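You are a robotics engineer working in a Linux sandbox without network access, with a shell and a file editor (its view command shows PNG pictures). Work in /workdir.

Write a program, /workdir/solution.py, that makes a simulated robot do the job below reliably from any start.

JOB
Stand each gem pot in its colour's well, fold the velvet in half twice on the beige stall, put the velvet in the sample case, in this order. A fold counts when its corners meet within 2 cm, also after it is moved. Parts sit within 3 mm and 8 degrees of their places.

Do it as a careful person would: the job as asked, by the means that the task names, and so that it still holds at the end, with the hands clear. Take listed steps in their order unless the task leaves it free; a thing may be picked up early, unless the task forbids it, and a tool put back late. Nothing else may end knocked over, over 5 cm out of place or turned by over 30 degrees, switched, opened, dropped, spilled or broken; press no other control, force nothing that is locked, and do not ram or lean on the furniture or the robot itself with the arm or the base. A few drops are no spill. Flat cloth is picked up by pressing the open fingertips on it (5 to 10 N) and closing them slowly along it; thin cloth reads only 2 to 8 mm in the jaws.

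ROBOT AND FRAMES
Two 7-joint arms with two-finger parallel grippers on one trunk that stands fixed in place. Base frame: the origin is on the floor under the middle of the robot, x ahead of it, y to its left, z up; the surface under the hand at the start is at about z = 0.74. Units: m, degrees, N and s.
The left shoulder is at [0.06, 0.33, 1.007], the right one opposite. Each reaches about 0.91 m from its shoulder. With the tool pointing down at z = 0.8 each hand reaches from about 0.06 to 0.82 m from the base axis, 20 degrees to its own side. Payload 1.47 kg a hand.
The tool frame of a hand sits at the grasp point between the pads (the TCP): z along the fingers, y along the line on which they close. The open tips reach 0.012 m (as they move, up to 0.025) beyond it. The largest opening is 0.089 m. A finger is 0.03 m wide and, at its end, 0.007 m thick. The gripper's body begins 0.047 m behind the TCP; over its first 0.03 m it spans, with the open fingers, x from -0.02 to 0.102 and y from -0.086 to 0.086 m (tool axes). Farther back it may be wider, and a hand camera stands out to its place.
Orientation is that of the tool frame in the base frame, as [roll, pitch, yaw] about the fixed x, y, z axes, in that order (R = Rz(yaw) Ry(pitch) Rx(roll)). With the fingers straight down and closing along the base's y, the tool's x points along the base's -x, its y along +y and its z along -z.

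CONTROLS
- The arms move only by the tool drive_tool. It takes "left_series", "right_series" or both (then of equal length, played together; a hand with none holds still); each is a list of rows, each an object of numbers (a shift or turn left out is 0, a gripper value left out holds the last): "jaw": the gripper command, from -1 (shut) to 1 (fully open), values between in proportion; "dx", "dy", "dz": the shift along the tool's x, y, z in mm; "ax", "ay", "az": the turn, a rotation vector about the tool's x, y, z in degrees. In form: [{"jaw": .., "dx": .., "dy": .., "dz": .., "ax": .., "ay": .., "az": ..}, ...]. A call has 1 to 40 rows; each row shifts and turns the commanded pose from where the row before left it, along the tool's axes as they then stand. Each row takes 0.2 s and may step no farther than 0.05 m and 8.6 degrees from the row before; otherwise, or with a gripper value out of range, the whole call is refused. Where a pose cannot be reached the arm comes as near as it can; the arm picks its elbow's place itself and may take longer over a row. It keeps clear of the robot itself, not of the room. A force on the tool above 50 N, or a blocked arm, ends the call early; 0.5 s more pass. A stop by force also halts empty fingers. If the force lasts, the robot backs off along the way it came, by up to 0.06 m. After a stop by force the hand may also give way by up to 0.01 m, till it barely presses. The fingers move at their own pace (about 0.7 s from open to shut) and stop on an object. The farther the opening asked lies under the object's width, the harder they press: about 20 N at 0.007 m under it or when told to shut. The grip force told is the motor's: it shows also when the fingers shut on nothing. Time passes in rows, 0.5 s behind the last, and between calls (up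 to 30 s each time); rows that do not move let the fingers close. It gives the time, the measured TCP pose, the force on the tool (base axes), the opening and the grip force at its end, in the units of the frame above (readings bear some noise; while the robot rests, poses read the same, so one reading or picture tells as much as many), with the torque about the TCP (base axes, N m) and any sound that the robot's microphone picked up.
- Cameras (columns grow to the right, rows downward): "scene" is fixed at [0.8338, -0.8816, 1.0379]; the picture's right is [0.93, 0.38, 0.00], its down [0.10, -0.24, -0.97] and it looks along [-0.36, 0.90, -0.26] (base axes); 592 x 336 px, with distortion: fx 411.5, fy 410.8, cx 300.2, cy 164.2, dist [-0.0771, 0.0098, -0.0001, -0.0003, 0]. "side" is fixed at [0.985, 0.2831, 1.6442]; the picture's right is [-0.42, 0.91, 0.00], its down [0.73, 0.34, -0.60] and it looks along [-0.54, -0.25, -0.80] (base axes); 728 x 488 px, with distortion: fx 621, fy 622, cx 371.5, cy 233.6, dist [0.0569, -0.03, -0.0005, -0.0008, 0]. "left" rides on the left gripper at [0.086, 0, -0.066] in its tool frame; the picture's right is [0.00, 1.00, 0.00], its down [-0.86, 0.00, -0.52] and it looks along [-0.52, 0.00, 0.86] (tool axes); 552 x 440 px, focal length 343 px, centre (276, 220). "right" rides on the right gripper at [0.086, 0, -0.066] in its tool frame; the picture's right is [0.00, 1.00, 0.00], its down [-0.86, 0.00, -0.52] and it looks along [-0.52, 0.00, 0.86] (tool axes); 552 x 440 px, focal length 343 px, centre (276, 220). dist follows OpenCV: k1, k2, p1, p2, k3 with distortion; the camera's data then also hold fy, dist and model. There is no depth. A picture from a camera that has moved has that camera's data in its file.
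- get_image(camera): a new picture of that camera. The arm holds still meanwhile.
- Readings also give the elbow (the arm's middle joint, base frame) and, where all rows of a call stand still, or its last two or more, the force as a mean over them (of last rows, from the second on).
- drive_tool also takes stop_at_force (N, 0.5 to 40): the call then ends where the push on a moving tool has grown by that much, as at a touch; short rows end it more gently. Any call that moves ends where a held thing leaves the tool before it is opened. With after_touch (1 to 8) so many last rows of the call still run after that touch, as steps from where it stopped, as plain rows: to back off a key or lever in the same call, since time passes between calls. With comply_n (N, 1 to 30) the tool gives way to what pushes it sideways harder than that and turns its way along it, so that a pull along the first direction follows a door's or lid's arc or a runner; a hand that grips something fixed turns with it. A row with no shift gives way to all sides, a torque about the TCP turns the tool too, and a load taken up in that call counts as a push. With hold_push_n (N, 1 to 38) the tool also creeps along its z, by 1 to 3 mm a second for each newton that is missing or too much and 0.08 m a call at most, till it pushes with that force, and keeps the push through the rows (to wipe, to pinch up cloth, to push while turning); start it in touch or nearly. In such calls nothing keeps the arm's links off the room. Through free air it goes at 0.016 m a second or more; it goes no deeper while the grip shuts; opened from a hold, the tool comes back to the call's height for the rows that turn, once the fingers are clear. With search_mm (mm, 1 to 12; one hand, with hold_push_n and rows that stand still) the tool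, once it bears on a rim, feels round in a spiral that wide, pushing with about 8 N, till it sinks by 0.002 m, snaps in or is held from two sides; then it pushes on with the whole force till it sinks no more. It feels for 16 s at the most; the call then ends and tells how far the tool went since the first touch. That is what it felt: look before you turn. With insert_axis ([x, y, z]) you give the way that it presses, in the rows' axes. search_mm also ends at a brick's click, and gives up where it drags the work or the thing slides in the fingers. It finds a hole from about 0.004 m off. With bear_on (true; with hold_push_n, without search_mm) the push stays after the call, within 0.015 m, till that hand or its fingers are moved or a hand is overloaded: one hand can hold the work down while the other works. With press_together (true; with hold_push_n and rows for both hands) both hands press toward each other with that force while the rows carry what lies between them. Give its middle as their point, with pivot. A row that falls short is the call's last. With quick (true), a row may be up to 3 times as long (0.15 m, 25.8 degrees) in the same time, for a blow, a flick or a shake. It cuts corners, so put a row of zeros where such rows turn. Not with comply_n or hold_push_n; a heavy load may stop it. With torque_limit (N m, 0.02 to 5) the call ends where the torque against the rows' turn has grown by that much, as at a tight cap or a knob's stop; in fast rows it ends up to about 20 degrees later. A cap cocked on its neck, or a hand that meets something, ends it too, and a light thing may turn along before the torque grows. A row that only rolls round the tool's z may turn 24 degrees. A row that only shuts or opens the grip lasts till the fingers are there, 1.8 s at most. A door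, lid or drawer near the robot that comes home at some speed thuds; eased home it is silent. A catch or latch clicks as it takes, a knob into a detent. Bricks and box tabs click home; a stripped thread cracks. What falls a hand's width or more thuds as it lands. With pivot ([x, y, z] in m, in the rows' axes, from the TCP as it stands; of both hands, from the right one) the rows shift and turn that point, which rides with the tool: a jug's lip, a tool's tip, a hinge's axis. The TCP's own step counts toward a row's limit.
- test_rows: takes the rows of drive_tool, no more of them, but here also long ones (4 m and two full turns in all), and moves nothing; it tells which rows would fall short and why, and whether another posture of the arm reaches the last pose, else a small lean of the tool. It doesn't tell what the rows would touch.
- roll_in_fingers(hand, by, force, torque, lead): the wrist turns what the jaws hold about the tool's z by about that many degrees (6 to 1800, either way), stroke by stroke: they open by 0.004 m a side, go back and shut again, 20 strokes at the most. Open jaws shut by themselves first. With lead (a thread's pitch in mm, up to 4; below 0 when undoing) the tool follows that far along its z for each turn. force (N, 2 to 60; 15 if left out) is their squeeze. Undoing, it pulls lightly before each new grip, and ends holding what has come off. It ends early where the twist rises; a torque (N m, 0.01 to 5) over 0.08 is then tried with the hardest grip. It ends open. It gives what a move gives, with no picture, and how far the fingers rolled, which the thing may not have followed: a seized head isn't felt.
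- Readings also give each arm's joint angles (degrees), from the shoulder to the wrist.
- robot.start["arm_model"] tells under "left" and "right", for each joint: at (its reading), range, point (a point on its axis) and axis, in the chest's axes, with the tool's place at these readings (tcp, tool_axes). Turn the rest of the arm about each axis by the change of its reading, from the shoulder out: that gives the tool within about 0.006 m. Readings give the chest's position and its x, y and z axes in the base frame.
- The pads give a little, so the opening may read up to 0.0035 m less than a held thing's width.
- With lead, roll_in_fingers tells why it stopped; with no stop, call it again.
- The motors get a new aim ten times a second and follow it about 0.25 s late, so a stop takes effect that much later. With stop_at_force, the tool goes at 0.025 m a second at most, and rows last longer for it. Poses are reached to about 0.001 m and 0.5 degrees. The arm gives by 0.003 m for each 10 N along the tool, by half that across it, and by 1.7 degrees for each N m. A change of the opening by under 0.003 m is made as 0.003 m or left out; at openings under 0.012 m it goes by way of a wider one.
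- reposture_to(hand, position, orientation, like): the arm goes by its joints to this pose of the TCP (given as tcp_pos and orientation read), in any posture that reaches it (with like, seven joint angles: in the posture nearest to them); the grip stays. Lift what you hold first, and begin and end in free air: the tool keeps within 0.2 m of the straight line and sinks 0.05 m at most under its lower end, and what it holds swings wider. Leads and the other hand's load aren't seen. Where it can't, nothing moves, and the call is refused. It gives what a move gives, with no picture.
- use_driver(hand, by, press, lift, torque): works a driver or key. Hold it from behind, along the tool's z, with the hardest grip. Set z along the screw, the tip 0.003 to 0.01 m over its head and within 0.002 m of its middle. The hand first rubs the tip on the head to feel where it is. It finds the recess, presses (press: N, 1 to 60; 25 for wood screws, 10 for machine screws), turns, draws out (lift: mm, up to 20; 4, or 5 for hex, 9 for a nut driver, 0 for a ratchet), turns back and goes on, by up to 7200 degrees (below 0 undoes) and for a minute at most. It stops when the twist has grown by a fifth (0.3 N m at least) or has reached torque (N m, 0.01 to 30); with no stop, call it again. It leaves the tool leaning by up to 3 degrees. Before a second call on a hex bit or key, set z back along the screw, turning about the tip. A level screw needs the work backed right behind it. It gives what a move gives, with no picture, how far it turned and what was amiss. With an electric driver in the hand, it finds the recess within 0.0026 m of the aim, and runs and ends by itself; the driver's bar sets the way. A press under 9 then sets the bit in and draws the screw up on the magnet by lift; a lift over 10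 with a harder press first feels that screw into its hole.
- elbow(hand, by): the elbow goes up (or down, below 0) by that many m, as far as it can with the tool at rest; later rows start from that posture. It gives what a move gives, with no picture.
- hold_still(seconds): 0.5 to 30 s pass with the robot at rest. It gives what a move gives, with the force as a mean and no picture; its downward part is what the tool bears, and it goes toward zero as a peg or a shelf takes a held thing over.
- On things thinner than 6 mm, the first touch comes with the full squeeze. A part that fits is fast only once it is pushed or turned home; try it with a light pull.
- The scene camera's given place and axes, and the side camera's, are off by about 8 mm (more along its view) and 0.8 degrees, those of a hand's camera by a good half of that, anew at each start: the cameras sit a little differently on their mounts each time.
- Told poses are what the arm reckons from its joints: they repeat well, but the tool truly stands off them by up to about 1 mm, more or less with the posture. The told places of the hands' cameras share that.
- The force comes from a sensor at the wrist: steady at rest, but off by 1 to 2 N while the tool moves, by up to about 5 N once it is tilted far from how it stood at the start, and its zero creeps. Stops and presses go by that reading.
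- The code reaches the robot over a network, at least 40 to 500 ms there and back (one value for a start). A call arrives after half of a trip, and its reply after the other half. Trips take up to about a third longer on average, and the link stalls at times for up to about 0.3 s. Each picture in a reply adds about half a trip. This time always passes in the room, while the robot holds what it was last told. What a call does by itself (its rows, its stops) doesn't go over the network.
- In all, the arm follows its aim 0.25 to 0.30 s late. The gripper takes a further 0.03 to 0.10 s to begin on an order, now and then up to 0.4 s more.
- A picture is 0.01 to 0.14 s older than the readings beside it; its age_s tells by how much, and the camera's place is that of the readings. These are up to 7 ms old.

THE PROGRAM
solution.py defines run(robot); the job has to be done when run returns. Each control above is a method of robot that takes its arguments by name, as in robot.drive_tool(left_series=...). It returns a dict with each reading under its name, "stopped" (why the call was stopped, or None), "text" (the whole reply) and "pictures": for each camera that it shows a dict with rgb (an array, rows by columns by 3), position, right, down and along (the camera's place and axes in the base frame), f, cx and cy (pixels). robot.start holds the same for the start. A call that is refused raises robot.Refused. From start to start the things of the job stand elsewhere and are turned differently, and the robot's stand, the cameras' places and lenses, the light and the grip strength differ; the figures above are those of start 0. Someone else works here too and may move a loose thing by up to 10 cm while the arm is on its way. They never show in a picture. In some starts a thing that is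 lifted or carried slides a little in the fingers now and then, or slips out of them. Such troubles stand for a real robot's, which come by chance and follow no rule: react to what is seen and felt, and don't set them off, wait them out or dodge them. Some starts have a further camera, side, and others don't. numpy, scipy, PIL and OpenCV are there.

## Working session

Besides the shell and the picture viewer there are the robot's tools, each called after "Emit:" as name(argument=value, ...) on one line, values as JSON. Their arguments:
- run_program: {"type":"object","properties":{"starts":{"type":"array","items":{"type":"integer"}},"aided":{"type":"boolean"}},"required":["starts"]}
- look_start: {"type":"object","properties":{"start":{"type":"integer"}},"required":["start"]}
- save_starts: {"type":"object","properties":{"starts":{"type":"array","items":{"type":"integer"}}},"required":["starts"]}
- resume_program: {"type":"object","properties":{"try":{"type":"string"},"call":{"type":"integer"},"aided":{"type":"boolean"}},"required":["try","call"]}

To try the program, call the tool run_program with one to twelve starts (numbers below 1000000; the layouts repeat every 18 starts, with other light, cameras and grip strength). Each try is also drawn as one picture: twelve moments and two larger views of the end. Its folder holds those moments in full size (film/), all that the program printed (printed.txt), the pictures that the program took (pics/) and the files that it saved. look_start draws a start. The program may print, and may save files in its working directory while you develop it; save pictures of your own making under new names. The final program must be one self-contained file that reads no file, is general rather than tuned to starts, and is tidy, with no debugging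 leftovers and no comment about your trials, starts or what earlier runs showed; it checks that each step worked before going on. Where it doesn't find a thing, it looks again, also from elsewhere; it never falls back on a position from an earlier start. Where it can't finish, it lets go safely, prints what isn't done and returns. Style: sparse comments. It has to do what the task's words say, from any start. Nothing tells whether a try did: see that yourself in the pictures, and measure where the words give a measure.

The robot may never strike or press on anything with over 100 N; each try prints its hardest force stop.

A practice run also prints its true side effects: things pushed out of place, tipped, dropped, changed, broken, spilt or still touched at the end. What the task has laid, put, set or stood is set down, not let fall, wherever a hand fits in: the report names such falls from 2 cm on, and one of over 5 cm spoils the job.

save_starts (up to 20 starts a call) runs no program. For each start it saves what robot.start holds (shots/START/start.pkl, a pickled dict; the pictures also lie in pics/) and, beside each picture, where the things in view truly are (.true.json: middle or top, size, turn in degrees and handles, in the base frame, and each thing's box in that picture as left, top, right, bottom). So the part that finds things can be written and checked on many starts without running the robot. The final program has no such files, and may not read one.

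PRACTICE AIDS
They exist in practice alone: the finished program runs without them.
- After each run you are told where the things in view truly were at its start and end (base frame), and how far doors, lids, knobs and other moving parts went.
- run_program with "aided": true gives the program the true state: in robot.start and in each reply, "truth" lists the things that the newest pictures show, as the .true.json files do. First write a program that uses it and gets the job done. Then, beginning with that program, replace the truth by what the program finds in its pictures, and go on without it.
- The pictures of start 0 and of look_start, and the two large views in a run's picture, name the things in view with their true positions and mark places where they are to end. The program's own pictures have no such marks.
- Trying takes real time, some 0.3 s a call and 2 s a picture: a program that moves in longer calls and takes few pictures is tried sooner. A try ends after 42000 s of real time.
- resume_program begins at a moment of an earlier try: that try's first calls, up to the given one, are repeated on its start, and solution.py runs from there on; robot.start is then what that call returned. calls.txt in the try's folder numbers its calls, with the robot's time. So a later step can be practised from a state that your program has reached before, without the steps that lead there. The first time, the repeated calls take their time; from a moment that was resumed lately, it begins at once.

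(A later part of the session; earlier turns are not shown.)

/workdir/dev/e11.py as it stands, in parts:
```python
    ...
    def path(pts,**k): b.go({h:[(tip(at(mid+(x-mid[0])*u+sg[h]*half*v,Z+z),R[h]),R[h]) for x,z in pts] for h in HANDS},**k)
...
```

View /workdir/dev/m.png

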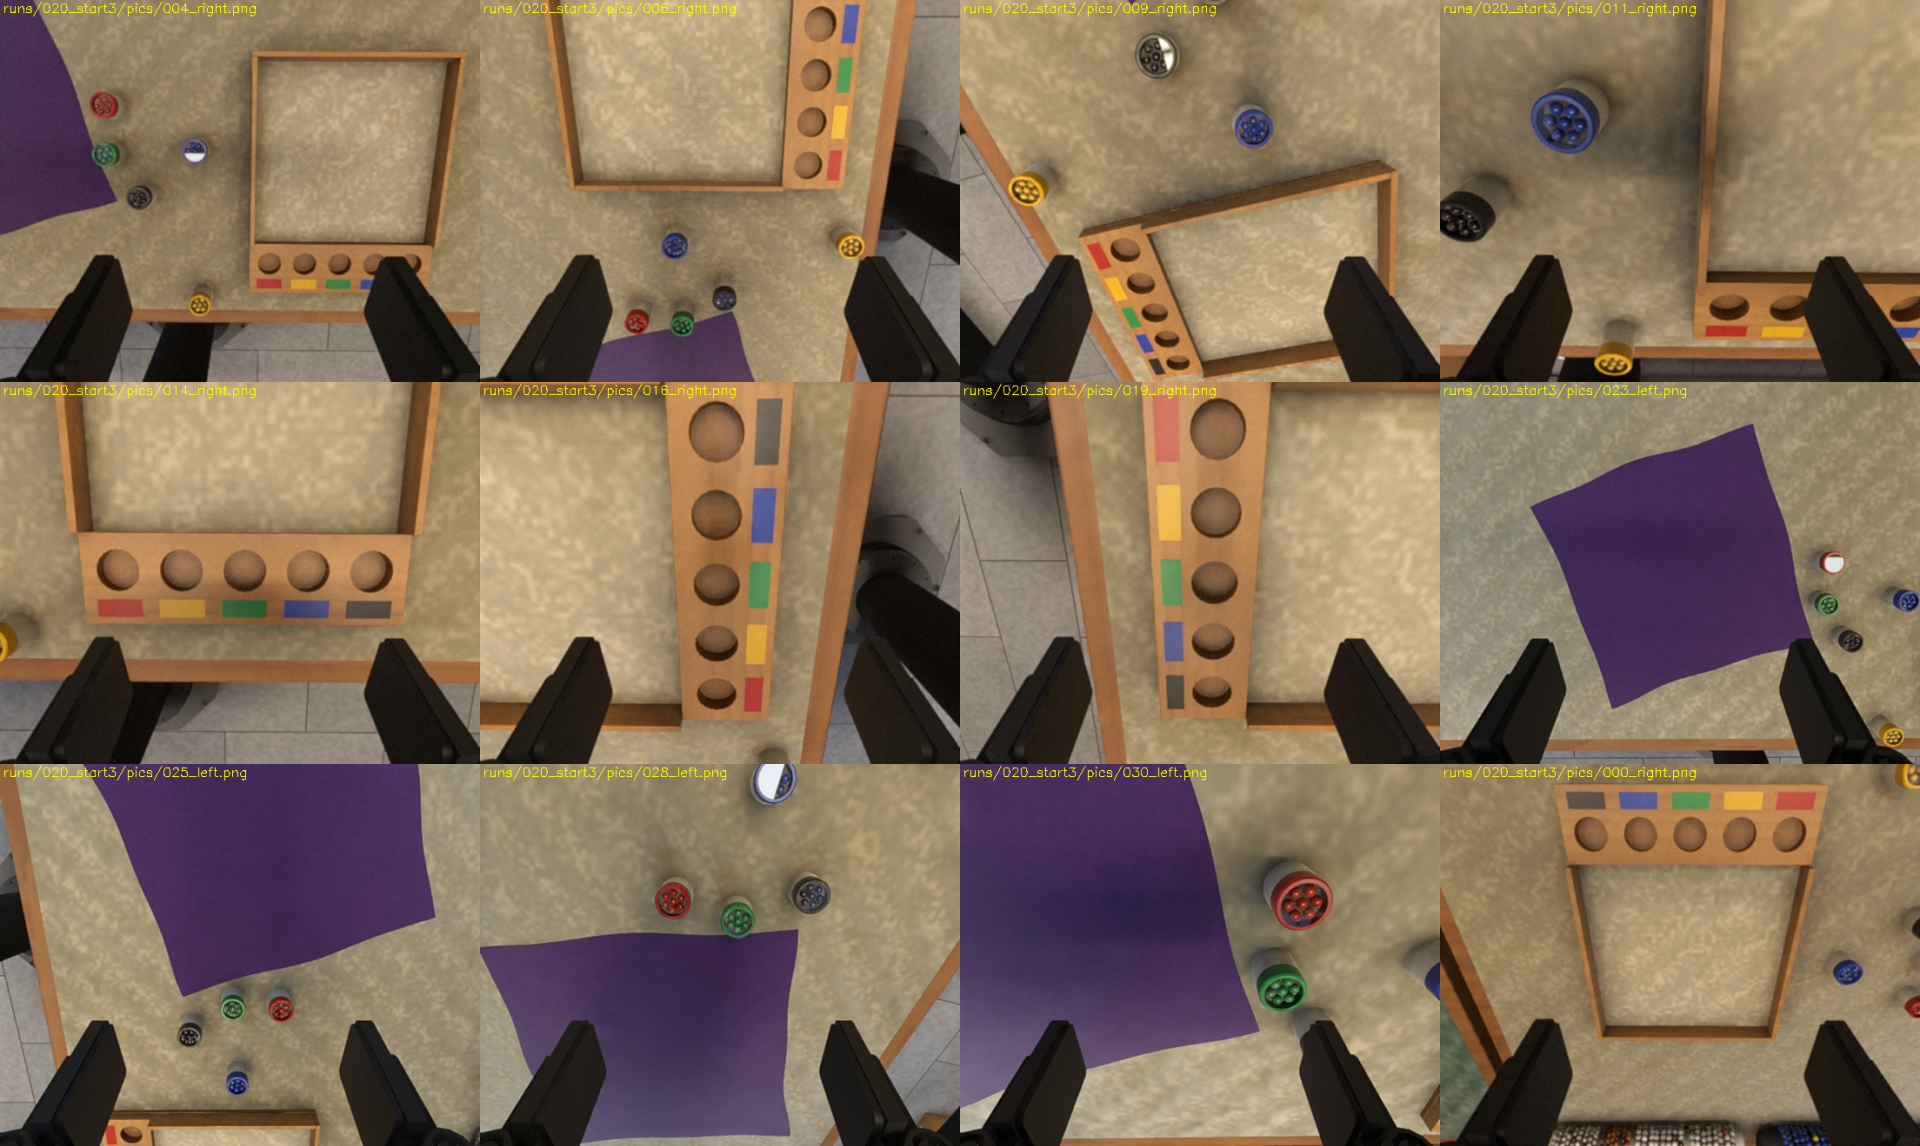

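```bash
mkdir -p /workdir/src && cd /workdir && cat > src/a_head.py <<'EOF'
"""Stands the gem pots in their wells, folds the velvet twice and lays it in the sample case."""
import itertools

import cv2
import numpy as np
from scipy import ndimage
from scipy.optimize import least_squares, linear_sum_assignment
from scipy.spatial.transform import Rotation as Rot

HANDS = ('left', 'right')
SIDE = {'left': 1, 'right': -1}
TABLE = 0.74
OPEN = 0.089
UP = np.array([0., 0., 1.])
CAM_AT = np.array([0.086, 0., -0.066])
CAM_AXES = Rot.from_matrix([[0, -0.854, -0.52], [1, 0, 0], [0, -0.52, 0.854]])


class Trouble(Exception):
    pass


# ---------------------------------------------------------------- geometry

def unit(v):
    v = np.asarray(v, float)
    return v / np.linalg.norm(v)


def at(p, z=0.):
    return np.array([p[0], p[1], z], float)


def heading(v):
    return float(np.degrees(np.arctan2(v[1], v[0])))


def toward(angle):
    return np.array([np.cos(np.radians(angle)), np.sin(np.radians(angle)), 0.])


def wrap(angle, period=360):
    return (angle + period / 2) % period - period / 2


def gap(p, q):
    return float(np.hypot(p[0] - q[0], p[1] - q[1]))


def spin(angle):
    return Rot.from_euler('z', angle, degrees=True)


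def pointing(yaw, lean=0., way=None):
    """Tool pointing down with its camera side toward yaw; the fingertips lean toward way."""
    axis = toward((yaw if way is None else way) - 90)
    return Rot.from_rotvec(lean * axis, degrees=True) * spin(yaw) * Rot.from_euler('x', 180, degrees=True)


def tip_length(width):
    """How far the fingertips stand beyond the TCP; they swing on 55 mm links."""
    return np.sqrt(0.055 ** 2 - (width / 2 - 0.0085) ** 2) - 0.0292


def by_tips(p, R, width=0.):
    return np.asarray(p) - R.apply([0, 0, tip_length(width)])

EOF
cat > src/c_view.py <<'EOF'

# ---------------------------------------------------------------- cameras

class Grid:
    """A level raster whose rows run along x and columns along y."""

    def __init__(self, middle, half, cell):
        self.cell = cell
        self.origin = np.asarray(middle[:2], float) - half
        self.shape = tuple(np.round(2 * np.broadcast_to(half, 2) / cell).astype(int) + 1)

    def place(self, index):
        return self.origin + np.asarray(index) * self.cell

    def index(self, p):
        return (np.asarray(p)[..., :2] - self.origin) / self.cell

    def points(self, z):
        xy = self.place(np.moveaxis(np.indices(self.shape), 0, -1))
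        return np.dstack([xy, np.full(self.shape, z)])


class View:
    """A picture with its camera; mount is the camera's shift and turn in its own axes."""

    def __init__(self, picture, hand=None, width=OPEN, mount=np.zeros(6)):
        self.rgb = np.asarray(picture['rgb'], np.float32)
        self.hand, self.width = hand, width
        self.f = np.array([picture['f'], picture.get('fy', picture['f'])])
        self.centre = np.array([picture['cx'], picture['cy']]) - 0.5
        self.dist = picture.get('dist') or [0.] * 5
        axes = np.array([picture[k] for k in ('right', 'down', 'along')]).T
        self.told = np.array(picture['position'], float), Rot.from_matrix(axes)
        self.correct(mount)

    def correct(self, mount):
        p, R = self.told
        self.eye = p + R.apply(mount[:3])
        self.axes = (R * Rot.from_rotvec(mount[3:])).as_matrix()

    def project(self, points):
        q = (np.asarray(points) - self.eye) @ self.axes
        xy = np.clip(q[..., :2] / np.maximum(q[..., 2:], 1e-3), -1.2, 1.2)
        r2 = np.minimum((xy ** 2).sum(-1, keepdims=True), 1.2)
        return xy * (1 + self.dist[0] * r2 + self.dist[1] * r2 ** 2) * self.f + self.centre

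    def hit(self, pixels, z):
        xy = (np.asarray(pixels, float) - self.centre) / self.f
        ray = np.concatenate([xy, np.ones_like(xy[..., :1])], -1) @ self.axes.T
        return self.eye + ray * (z - self.eye[2]) / ray[..., 2:]

    def clear(self):
        """The pixels that the hand's own fingers don't hide."""
        mask = np.ones(self.rgb.shape[:2], np.uint8)
        if self.hand is None:
            return mask
        p, R = self.told
        w, end = self.width / 2, tip_length(self.width)
        for side in (1, -1):
            for out, z in ((0.008, (end, end - 0.03)), (0.016, (end - 0.018, end - 0.05)),
                           (0.03, (end - 0.036, end - 0.07)), (0.06, (end - 0.05, end - 0.07))):
                box = np.array(list(itertools.product((-0.017, 0.017), (side * w, side * (w + out)), z)))
                pixels = self.project(p + (R * CAM_AXES.inv()).apply(box - CAM_AT))
                cv2.fillConvexPoly(mask, cv2.convexHull(pixels.astype(np.int32)), 0)
        return cv2.erode(mask, np.ones((13, 13), np.uint8))

    def sample(self, points, image=None):
        """The picture's values at a 2-D array of points, and which of them it shows."""
        uv = self.project(points).astype(np.float32)
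        values = cv2.remap(self.rgb if image is None else image, uv, None, cv2.INTER_LINEAR,
                           borderMode=cv2.BORDER_REPLICATE)
        return values, cv2.remap(self.clear(), uv, None, cv2.INTER_NEAREST) > 0


def blur(image, sigma):
    return cv2.GaussianBlur(np.asarray(image, np.float32), (0, 0), sigma)


def tint(rgb):
    """Red and blue against green, as logarithms: the same in light and shade."""
    log = np.log(np.asarray(rgb, np.float32) + 8)
    return log[..., [0, 2]] - log[..., [1]]


def felt_tint(rgb, seen):
    t = tint(blur(rgb, 1.5))[seen]
    beige = t[(t[:, 0] > -0.06) & (t[:, 0] < 0.3) & (t[:, 1] < -0.03) & (t[:, 1] > -0.6)]
    return np.median(beige, 0) if len(beige) > 200 else np.array([0.12, -0.28])


def peak(score):
    i = np.array(np.unravel_index(np.argmax(score), score.shape))
    fine = i.astype(float)
    for k, step in enumerate(np.eye(2, dtype=int)):
        if 0 < i[k] < score.shape[k] - 1:
            a, b, c = score[tuple(i - step)], score[tuple(i)], score[tuple(i + step)]
            fine[k] += 0.5 * (a - c) / min(a - 2 * b + c, -1e-9)
    return fine, float(score[tuple(i)])


def felt_matches(views, grid, avoid, reach, half=14):
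    """Pairs of pixels that show the same spot of the stall's mottled felt."""
    points = grid.points(TABLE)
    maps = []
    for view in views:
        rgb, seen = view.sample(points)
        seen &= np.linalg.norm(points - view.eye, axis=-1) < 1.7 * (view.eye[2] - TABLE)
        seen &= np.linalg.norm(tint(blur(rgb, 1.5)) - felt_tint(rgb, seen), axis=-1) < 0.15
        seen &= ~avoid(points)
        grey = np.log(rgb.mean(-1) + 8)
        mottle = np.clip(blur(grey, 1) - blur(grey, 5), -0.08, 0.08) * seen
        maps.append((mottle, ndimage.minimum_filter(seen, 2 * half + 5)))
    rim = half + reach
    matches = []
    for a, b in itertools.combinations(range(len(views)), 2):
        both = maps[a][1] & maps[b][1]
        found = []
        for i, j in np.argwhere(both[rim:-rim:half, rim:-rim:half]) * half + rim:
            score = cv2.matchTemplate(maps[b][0][i - rim:i + rim + 1, j - rim:j + rim + 1],
                                      maps[a][0][i - half:i + half + 1, j - half:j + half + 1], cv2.TM_CCOEFF_NORMED)
            where, best = peak(score)
            if best > 0.65 and np.abs(where - reach).max() < reach:
                found.append([views[a].project(points[i, j]),
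                              views[b].project(points[i, j] + at((where - reach) * grid.cell))])
        if len(found) >= 3:
            matches.append((views[a], views[b], np.array(found)))
    return matches


def fit_mounts(views, middle, avoid):
    """How each hand's camera really sits: all its views must agree on the felt."""
    scale = np.tile([0.003] * 3 + [0.006] * 3, 2)
    x = np.zeros(12)

    def apply(x):
        mounts = dict(zip(HANDS, (x * scale).reshape(2, 6)))
        for view in views:
            view.correct(mounts[view.hand])
        return mounts

    def misfit(x):
        apply(x)
        parts = [(a.hit(uv[:, 0], TABLE) - b.hit(uv[:, 1], TABLE))[:, :2].ravel() / 0.001 for a, b, uv in matches]
        return np.concatenate([0.3 * x] + [np.arcsinh(r) / (1 + np.abs(r) / 30) * np.sqrt(20 / (len(r) + 20)) for r in parts])

    for reach in (20, 4):
        matches = felt_matches(views, Grid(middle, (0.39, 0.66), 0.0015), avoid, reach)
        x = least_squares(misfit, x).x
        mounts = apply(x)
    support = {h: sum(a.hand == b.hand == h for a, b, _ in matches) for h in HANDS}
    return mounts, support

EOF
cat > dev/off.py <<'EOF'
import json,glob,os,re,sys,time,numpy as np,cv2
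from PIL import Image
G={}
def load(*names):
    src=''.join(open(f).read() for f in sorted(glob.glob('/workdir/src/*.py')) if not names or os.path.basename(f)[0] in names)
    exec(compile(src,'sol','exec'),G); return G
def pic(f):
    d=json.load(open(f[:-4]+'.json')); d['rgb']=np.array(Image.open(f).convert('RGB')); return d
def view(f,**k):
    h=f[:-4].split('_')[-1]; v=G['View'](pic(f),h if h in('left','right') else None,**k); v.name=f; return v
def truth(start):
    out={}
    for f in glob.glob(f'/workdir/shots/{start%18}/pics/*.true.json'):
        for t in json.load(open(f))['things']:
            out[t['name']+(' top' if 'top' in t else '')]=t
    return out
def startof(d): return int(re.search(r'start(\d+)',d).group(1))
def save(f,im): Image.fromarray(np.clip(im,0,255).astype(np.uint8)).save(f)
def tile(ims,cols,f='/workdir/dev/m.png'):
    h=max(i.shape[0] for i in ims); w=max(i.shape[1] for i in ims); rows=-(-len(ims)//cols)
    o=np.zeros((rows*h,cols*w,3))
    for k,i in enumerate(ims):
        if i.ndim==2: i=np.dstack([i]*3)
        o[k//cols*h:k//cols*h+i.shape[0],k%cols*w:k%cols*w+i.shape[1]]=i
    save(f,o)
EOF
cat > dev/t_cal.py <<'EOF'
from off import *
globals().update(load('a','c'))
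import pickle
M={}
for d in sorted(glob.glob('/workdir/runs/020_*')):
    T=truth(startof(d)); case=np.array(T['sample case']['centre'])
    R=sorted(glob.glob(d+'/pics/*right.png')); L=sorted(glob.glob(d+'/pics/*left.png'))
    avoid=lambda P:(np.abs(P[...,0]-case[0])<0.18)&(np.abs(P[...,1]-case[1])<0.15)
    for fs in (R+L,R[:4]+L[:4],R[1:5]+L[1:5],R[:3]+L[:3]):
        V=[view(f) for f in fs]; t=time.time()
        m,s=fit_mounts(V,case+[0.13,0.3,0],avoid)
        print(d[-8:],len(fs),s,[np.round(np.r_[m[h][:3]*1000,np.degrees(m[h][3:])],2).tolist() for h in m],'%.1f'%(time.time()-t))
        M.setdefault(startof(d),m)
pickle.dump(M,open('/workdir/dev/mounts.pkl','wb'))
EOF
cd dev && python3 t_cal.py
```

```text
_start10 13 {'left': 6, 'right': 10} [[4.24, -2.77, -1.11, -0.27, -0.13, 0.28], [1.9, -2.35, -8.25, 0.05, -0.0, 0.61]] 5.3
_start10 8 {'left': 6, 'right': 6} [[4.22, -2.83, -1.07, -0.28, -0.13, 0.27], [2.26, -2.69, -8.2, 0.01, -0.05, 0.61]] 3.7
_start10 8 {'left': 3, 'right': 6} [[3.85, -2.2, -1.07, -0.15, -0.07, 0.33], [1.69, -2.1, -8.5, 0.09, 0.04, 0.7]] 2.9
_start10 6 {'left': 3, 'right': 3} [[3.13, -3.78, -1.25, -0.39, -0.02, 0.3], [2.18, -2.56, -8.37, 0.02, -0.03, 0.56]] 2.6
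_start15 12 {'left': 10, 'right': 10} [[-5.0, -0.32, 7.38, -0.09, -0.05, -0.38], [1.49, 2.19, -7.82, -0.01, 0.35, -0.11]] 4.7
_start15 8 {'left': 6, 'right': 6} [[-4.62, 0.28, 7.31, -0.0, -0.1, -0.37], [1.26, 2.61, -7.86, 0.05, 0.38, -0.09]] 3.3
_start15 8 {'left': 6, 'right': 6} [[-4.92, -0.47, 7.38, -0.1, -0.05, -0.35], [2.16, 1.92, -6.96, -0.06, 0.23, -0.08]] 3.6
_start15 6 {'left': 3, 'right': 3} [[-5.79, -0.54, 7.46, -0.13, 0.05, -0.39], [0.59, 1.82, -7.93, -0.04, 0.46, -0.12]] 2.9
_start19 12 {'left': 10, 'right': 10} [[-2.78, -2.49, -1.43, 0.19, -0.01, 0.25], [0.9, 1.9, 2.96, -0.29, 0.01, -0.3]] 5.2
_start19 8 {'left': 6, 'right': 6} [[-2.24, -2.24, -1.6, 0.23, -0.08, 0.27], [1.17, 1.26, 3.0, -0.39, -0.02, -0.3]] 3.8
_start19 8 {'left': 6, 'right': 6} [[-2.73, -2.63, -1.52, 0.17, -0.01, 0.31], [0.67, 2.28, 3.56, -0.27, 0.05, -0.2]] 3.6
_start19 6 {'left': 3, 'right': 3} [[-1.98, -2.23, -1.99, 0.23, -0.12, 0.27], [0.95, 0.2, 3.16, -0.52, 0.01, -0.29]] 3.1
0_start3 13 {'left': 9, 'right': 10} [[2.33, -1.53, -9.06, -0.01, 0.21, 0.06], [-2.92, -1.76, 1.26, -0.03, -0.18, -0.29]] 5.4
0_start3 8 {'left': 6, 'right': 6} [[2.62, -1.49, -9.0, -0.0, 0.17, 0.06], [-2.31, -2.48, 1.41, -0.13, -0.26, -0.3]] 3.7
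0_start3 8 {'left': 6, 'right': 6} [[1.94, -1.53, -9.23, -0.02, 0.26, 0.04], [-3.43, -1.16, 0.42, 0.07, -0.05, -0.24]] 3.4
0_start3 6 {'left': 3, 'right': 3} [[2.76, -1.11, -9.05, 0.05, 0.15, 0.08], [-3.0, -1.26, 1.74, 0.02, -0.17, -0.34]] 2.3
_start34 13 {'left': 10, 'right': 10} [[2.62, -1.81, 0.11, -0.11, 0.47, -0.14], [-2.13, -0.64, -15.24, 0.31, -0.16, 0.42]] 5.2
_start34 8 {'left': 6, 'right': 6} [[2.62, -1.85, 0.14, -0.12, 0.47, -0.12], [-2.46, -1.01, -15.3, 0.27, -0.12, 0.41]] 3.5
_start34 8 {'left': 6, 'right': 6} [[2.6, -1.8, 0.17, -0.12, 0.48, -0.17], [-1.95, -0.46, -15.29, 0.35, -0.18, 0.4]] 3.1
_start34 6 {'left': 3, 'right': 3} [[2.75, -2.1, 0.05, -0.15, 0.45, -0.1], [-1.95, -0.83, -15.26, 0.29, -0.17, 0.41]] 2.6
0_start5 12 {'left': 10, 'right': 10} [[-0.51, -3.76, 1.7, -0.38, 0.22, -0.57], [-0.94, 0.99, -12.27, 0.13, 0.12, -0.37]] 5.0
0_start5 8 {'left': 6, 'right': 6} [[-0.42, -3.7, 1.55, -0.37, 0.21, -0.57], [-0.99, 1.23, -12.17, 0.16, 0.13, -0.38]] 3.8
0_start5 8 {'left': 6, 'right': 6} [[-0.53, -3.61, 1.34, -0.34, 0.19, -0.57], [-1.03, 0.16, -11.46, -0.02, 0.07, -0.39]] 3.5
0_start5 6 {'left': 3, 'right': 3} [[-0.72, -3.36, 1.84, -0.32, 0.26, -0.61], [-3.2, 3.36, -11.79, 0.43, 0.38, -0.37]] 2.5
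```

```bash
cd /workdir/dev && cat > t_case.py <<'EOF'
from off import *
globals().update(load('a','c'))
import pickle
M=pickle.load(open('mounts.pkl','rb')); ims=[]; acc=[]
for d in sorted(glob.glob('/workdir/runs/020_*')):
    s=startof(d); T=truth(s); case=np.array(T['sample case']['centre'])
    V=[view(f,mount=M[s]['right']) for f in sorted(glob.glob(d+'/pics/*right.png'))]
    g=Grid(case+[-0.14,0,0],(0.009,0.115),0.0005); r=[]
    for z in np.arange(0.75,0.772,0.001):
        a,b=[blur(v.sample(g.points(z))[0],1) for v in V[-2:]]; r.append((np.corrcoef(tint(a).ravel(),tint(b).ravel())[0,1],z))
    z=max(r)[1]; print(s,max(r))
    g=Grid(case+[-0.115,0,0],(0.05,0.135),0.0005)
    S=[v.sample(g.points(0.758)) for v in V[5:]]
    im=sum(a*m[...,None] for a,m in S)/np.maximum(sum(m*1. for a,m in S),1)[...,None]; acc.append(im)
im=cv2.resize(np.mean(acc,0),None,fx=3,fy=3,interpolation=cv2.INTER_CUBIC)
im[1::60,::4]=255; im[::4,31::60]=255; im[301]=255; im[:,811]=255
g=Grid(case,(0.17,0.14),0.0005)
b=[V[k].sample(g.points(0.77))[0] for k in (0,1,2)]
for x in b: x[::20,::20]=255
save('m.png',np.vstack([im,np.hstack(b)[:,:im.shape[1]]]))
EOF
python3 t_case.py
```

```text
10 (np.float64(0.9695138890121645), np.float64(0.758))
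15 (np.float64(0.971531358236697), np.float64(0.759))
19 (np.float64(0.9887871960241812), np.float64(0.757))
3 (np.float64(0.976261418697369), np.float64(0.757))
34 (np.float64(0.9877355793973593), np.float64(0.758))
5 (np.float64(0.9762145601005513), np.float64(0.758))
```

View /workdir/dev/m.png

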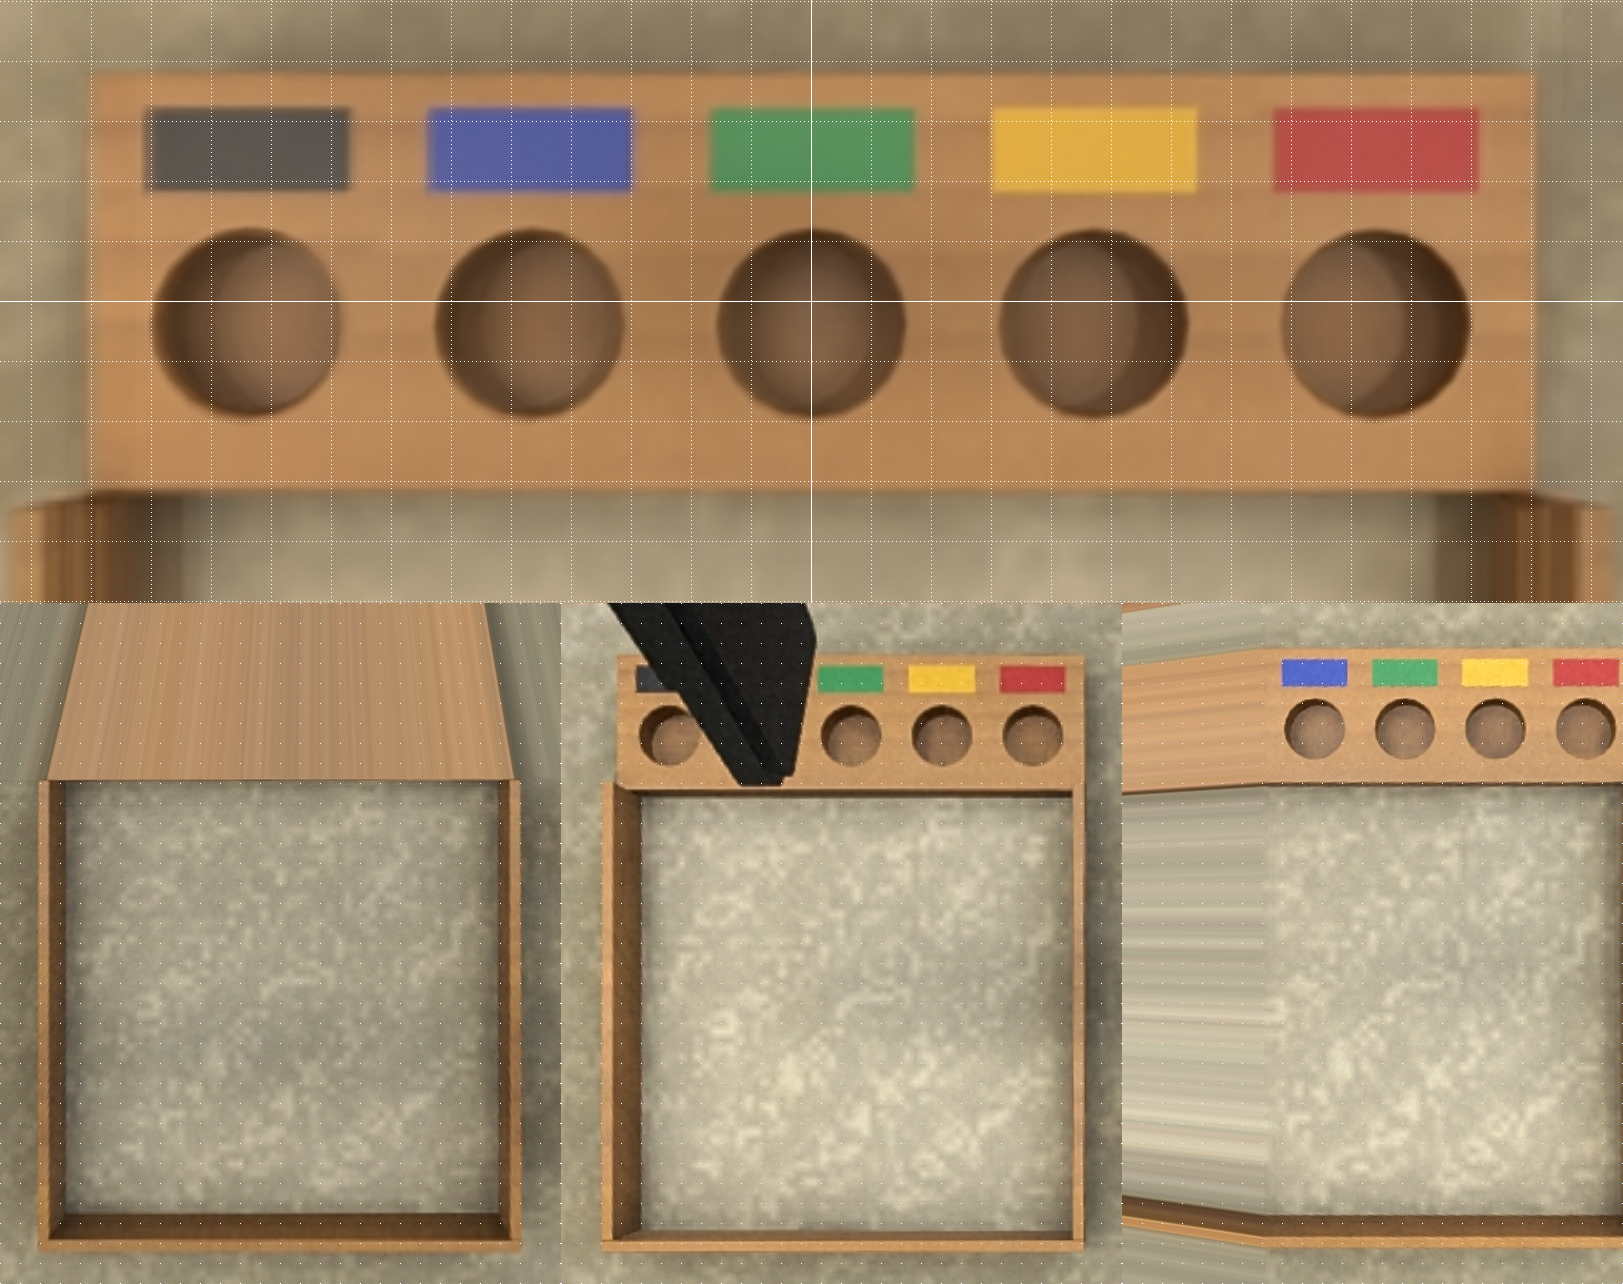

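```bash
cd /workdir/dev && cat > t_col.py <<'EOF'
from off import *
globals().update(load('a','c'))
import pickle,collections
M=pickle.load(open('mounts.pkl','rb')); S=collections.defaultdict(list); ims=[]
COL=['black','blue','green','yellow','red']
for d in sorted(glob.glob('/workdir/runs/020_*')):
    s=startof(d); T=truth(s); case=np.array(T['sample case']['centre'])
    for f in sorted(glob.glob(d+'/pics/*t.png')):
        v=view(f); v.correct(M[s][v.hand]); ft=felt_tint(v.rgb,v.clear()>0); S['felt'].append([np.r_[ft,0]])
        felt=(np.linalg.norm(tint(v.rgb)-ft,axis=-1)<0.1)&(v.clear()>0); L=np.median(v.rgb.mean(-1)[felt])
        def add(k,P):
            a,m=v.sample(np.array(P)[None]); a=a[m]
            if len(a): S[k].append(np.c_[tint(a)-ft,np.log((a.mean(-1)+8)/(L+8))])
        for i,c in enumerate(COL):
            p=T[c+' gem pot']['centre']; add(c,[at(p,0.773)+0.0137*toward(a) for a in range(0,360,30)])
            e=unit(at(v.eye-p)); add('body',[at(p,z)+0.014*e for z in (0.745,0.75,0.755)]) if gap(v.eye,p)>0.1 else 0
            add('tag'+c,[at(case,0.758)+[-0.1403,(i-2)*0.047,0]])
            u=v.project(np.array(p))
            if s in(3,34,5) and np.linalg.norm(v.eye-p)<0.26 and 50<u[0]<500 and 50<u[1]<300: ims.append(cv2.resize(cv2.getRectSubPix(v.rgb.astype(np.uint8),(100,100),tuple(map(float,u))),None,fx=2.4,fy=2.4))
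        add('wood',[at(case,0.758)+[-0.089,y,0] for y in np.linspace(-.1,.1,5)])
        add('wall',[at(case,0.77)+[x,y,0] for y in (-.118,.118) for x in (0,.1)])
        add('well',[at(case,0.758)+[-0.111,y,0] for y in np.linspace(-.094,.094,5)])
        add('velvet',[at(T['velvet']['centre'],0.741)+0.12*toward(a) for a in range(0,360,45)])
for k,a in S.items():
    a=np.concatenate(a); print(k.ljust(10),len(a),*[np.round(np.percentile(a[:,i],[2,50,98]),2) for i in range(3)])
tile(ims[:16],8)
EOF
python3 t_col.py
```

```text
felt       75 [0.05 0.1  0.14] [-0.27 -0.21 -0.16] [0. 0. 0.]
black      474 [-0.08 -0.01  0.07] [-0.11  0.1   0.23] [-1.44 -0.78 -0.08]
body       571 [-0.08 -0.01  0.04] [-0.04  0.06  0.2 ] [-0.65 -0.31 -0.04]
blue       478 [-0.42 -0.16  0.01] [0.1  0.68 1.01] [-0.82 -0.39  0.08]
green      452 [-0.94 -0.5  -0.11] [-0.44 -0.22 -0.02] [-0.89 -0.34  0.07]
yellow     425 [0.05 0.14 0.22] [-1.31 -0.61 -0.22] [-0.35  0.02  0.26]
red        408 [0.16 0.79 1.25] [-0.12  0.02  0.15] [-0.79 -0.45  0.02]
wall       103 [0.1  0.2  0.25] [-0.34 -0.21 -0.08] [-0.47 -0.04  0.1 ]
velvet     194 [0.07 0.27 0.36] [0.52 0.78 0.88] [-1.01 -0.61 -0.33]
tagblack   24 [-0.06 -0.02  0.01] [0.08 0.14 0.19] [-0.93 -0.66 -0.35]
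tagblue    30 [-0.36 -0.22 -0.14] [0.6  0.75 0.93] [-0.54 -0.26 -0.04]
taggreen   36 [-0.82 -0.65 -0.43] [-0.35 -0.26 -0.16] [-0.71 -0.29  0.01]
tagyellow  42 [0.04 0.15 0.18] [-1.35 -0.73 -0.5 ] [-0.13  0.1   0.32]
tagred     42 [0.42 0.87 1.16] [0.02 0.1  0.17] [-0.49 -0.3   0.08]
wood       186 [0.16 0.2  0.25] [-0.31 -0.2  -0.1 ] [-0.26 -0.04  0.09]
well       178 [0.14 0.2  0.41] [-0.56 -0.14 -0.05] [-1.31 -0.32 -0.04]
```

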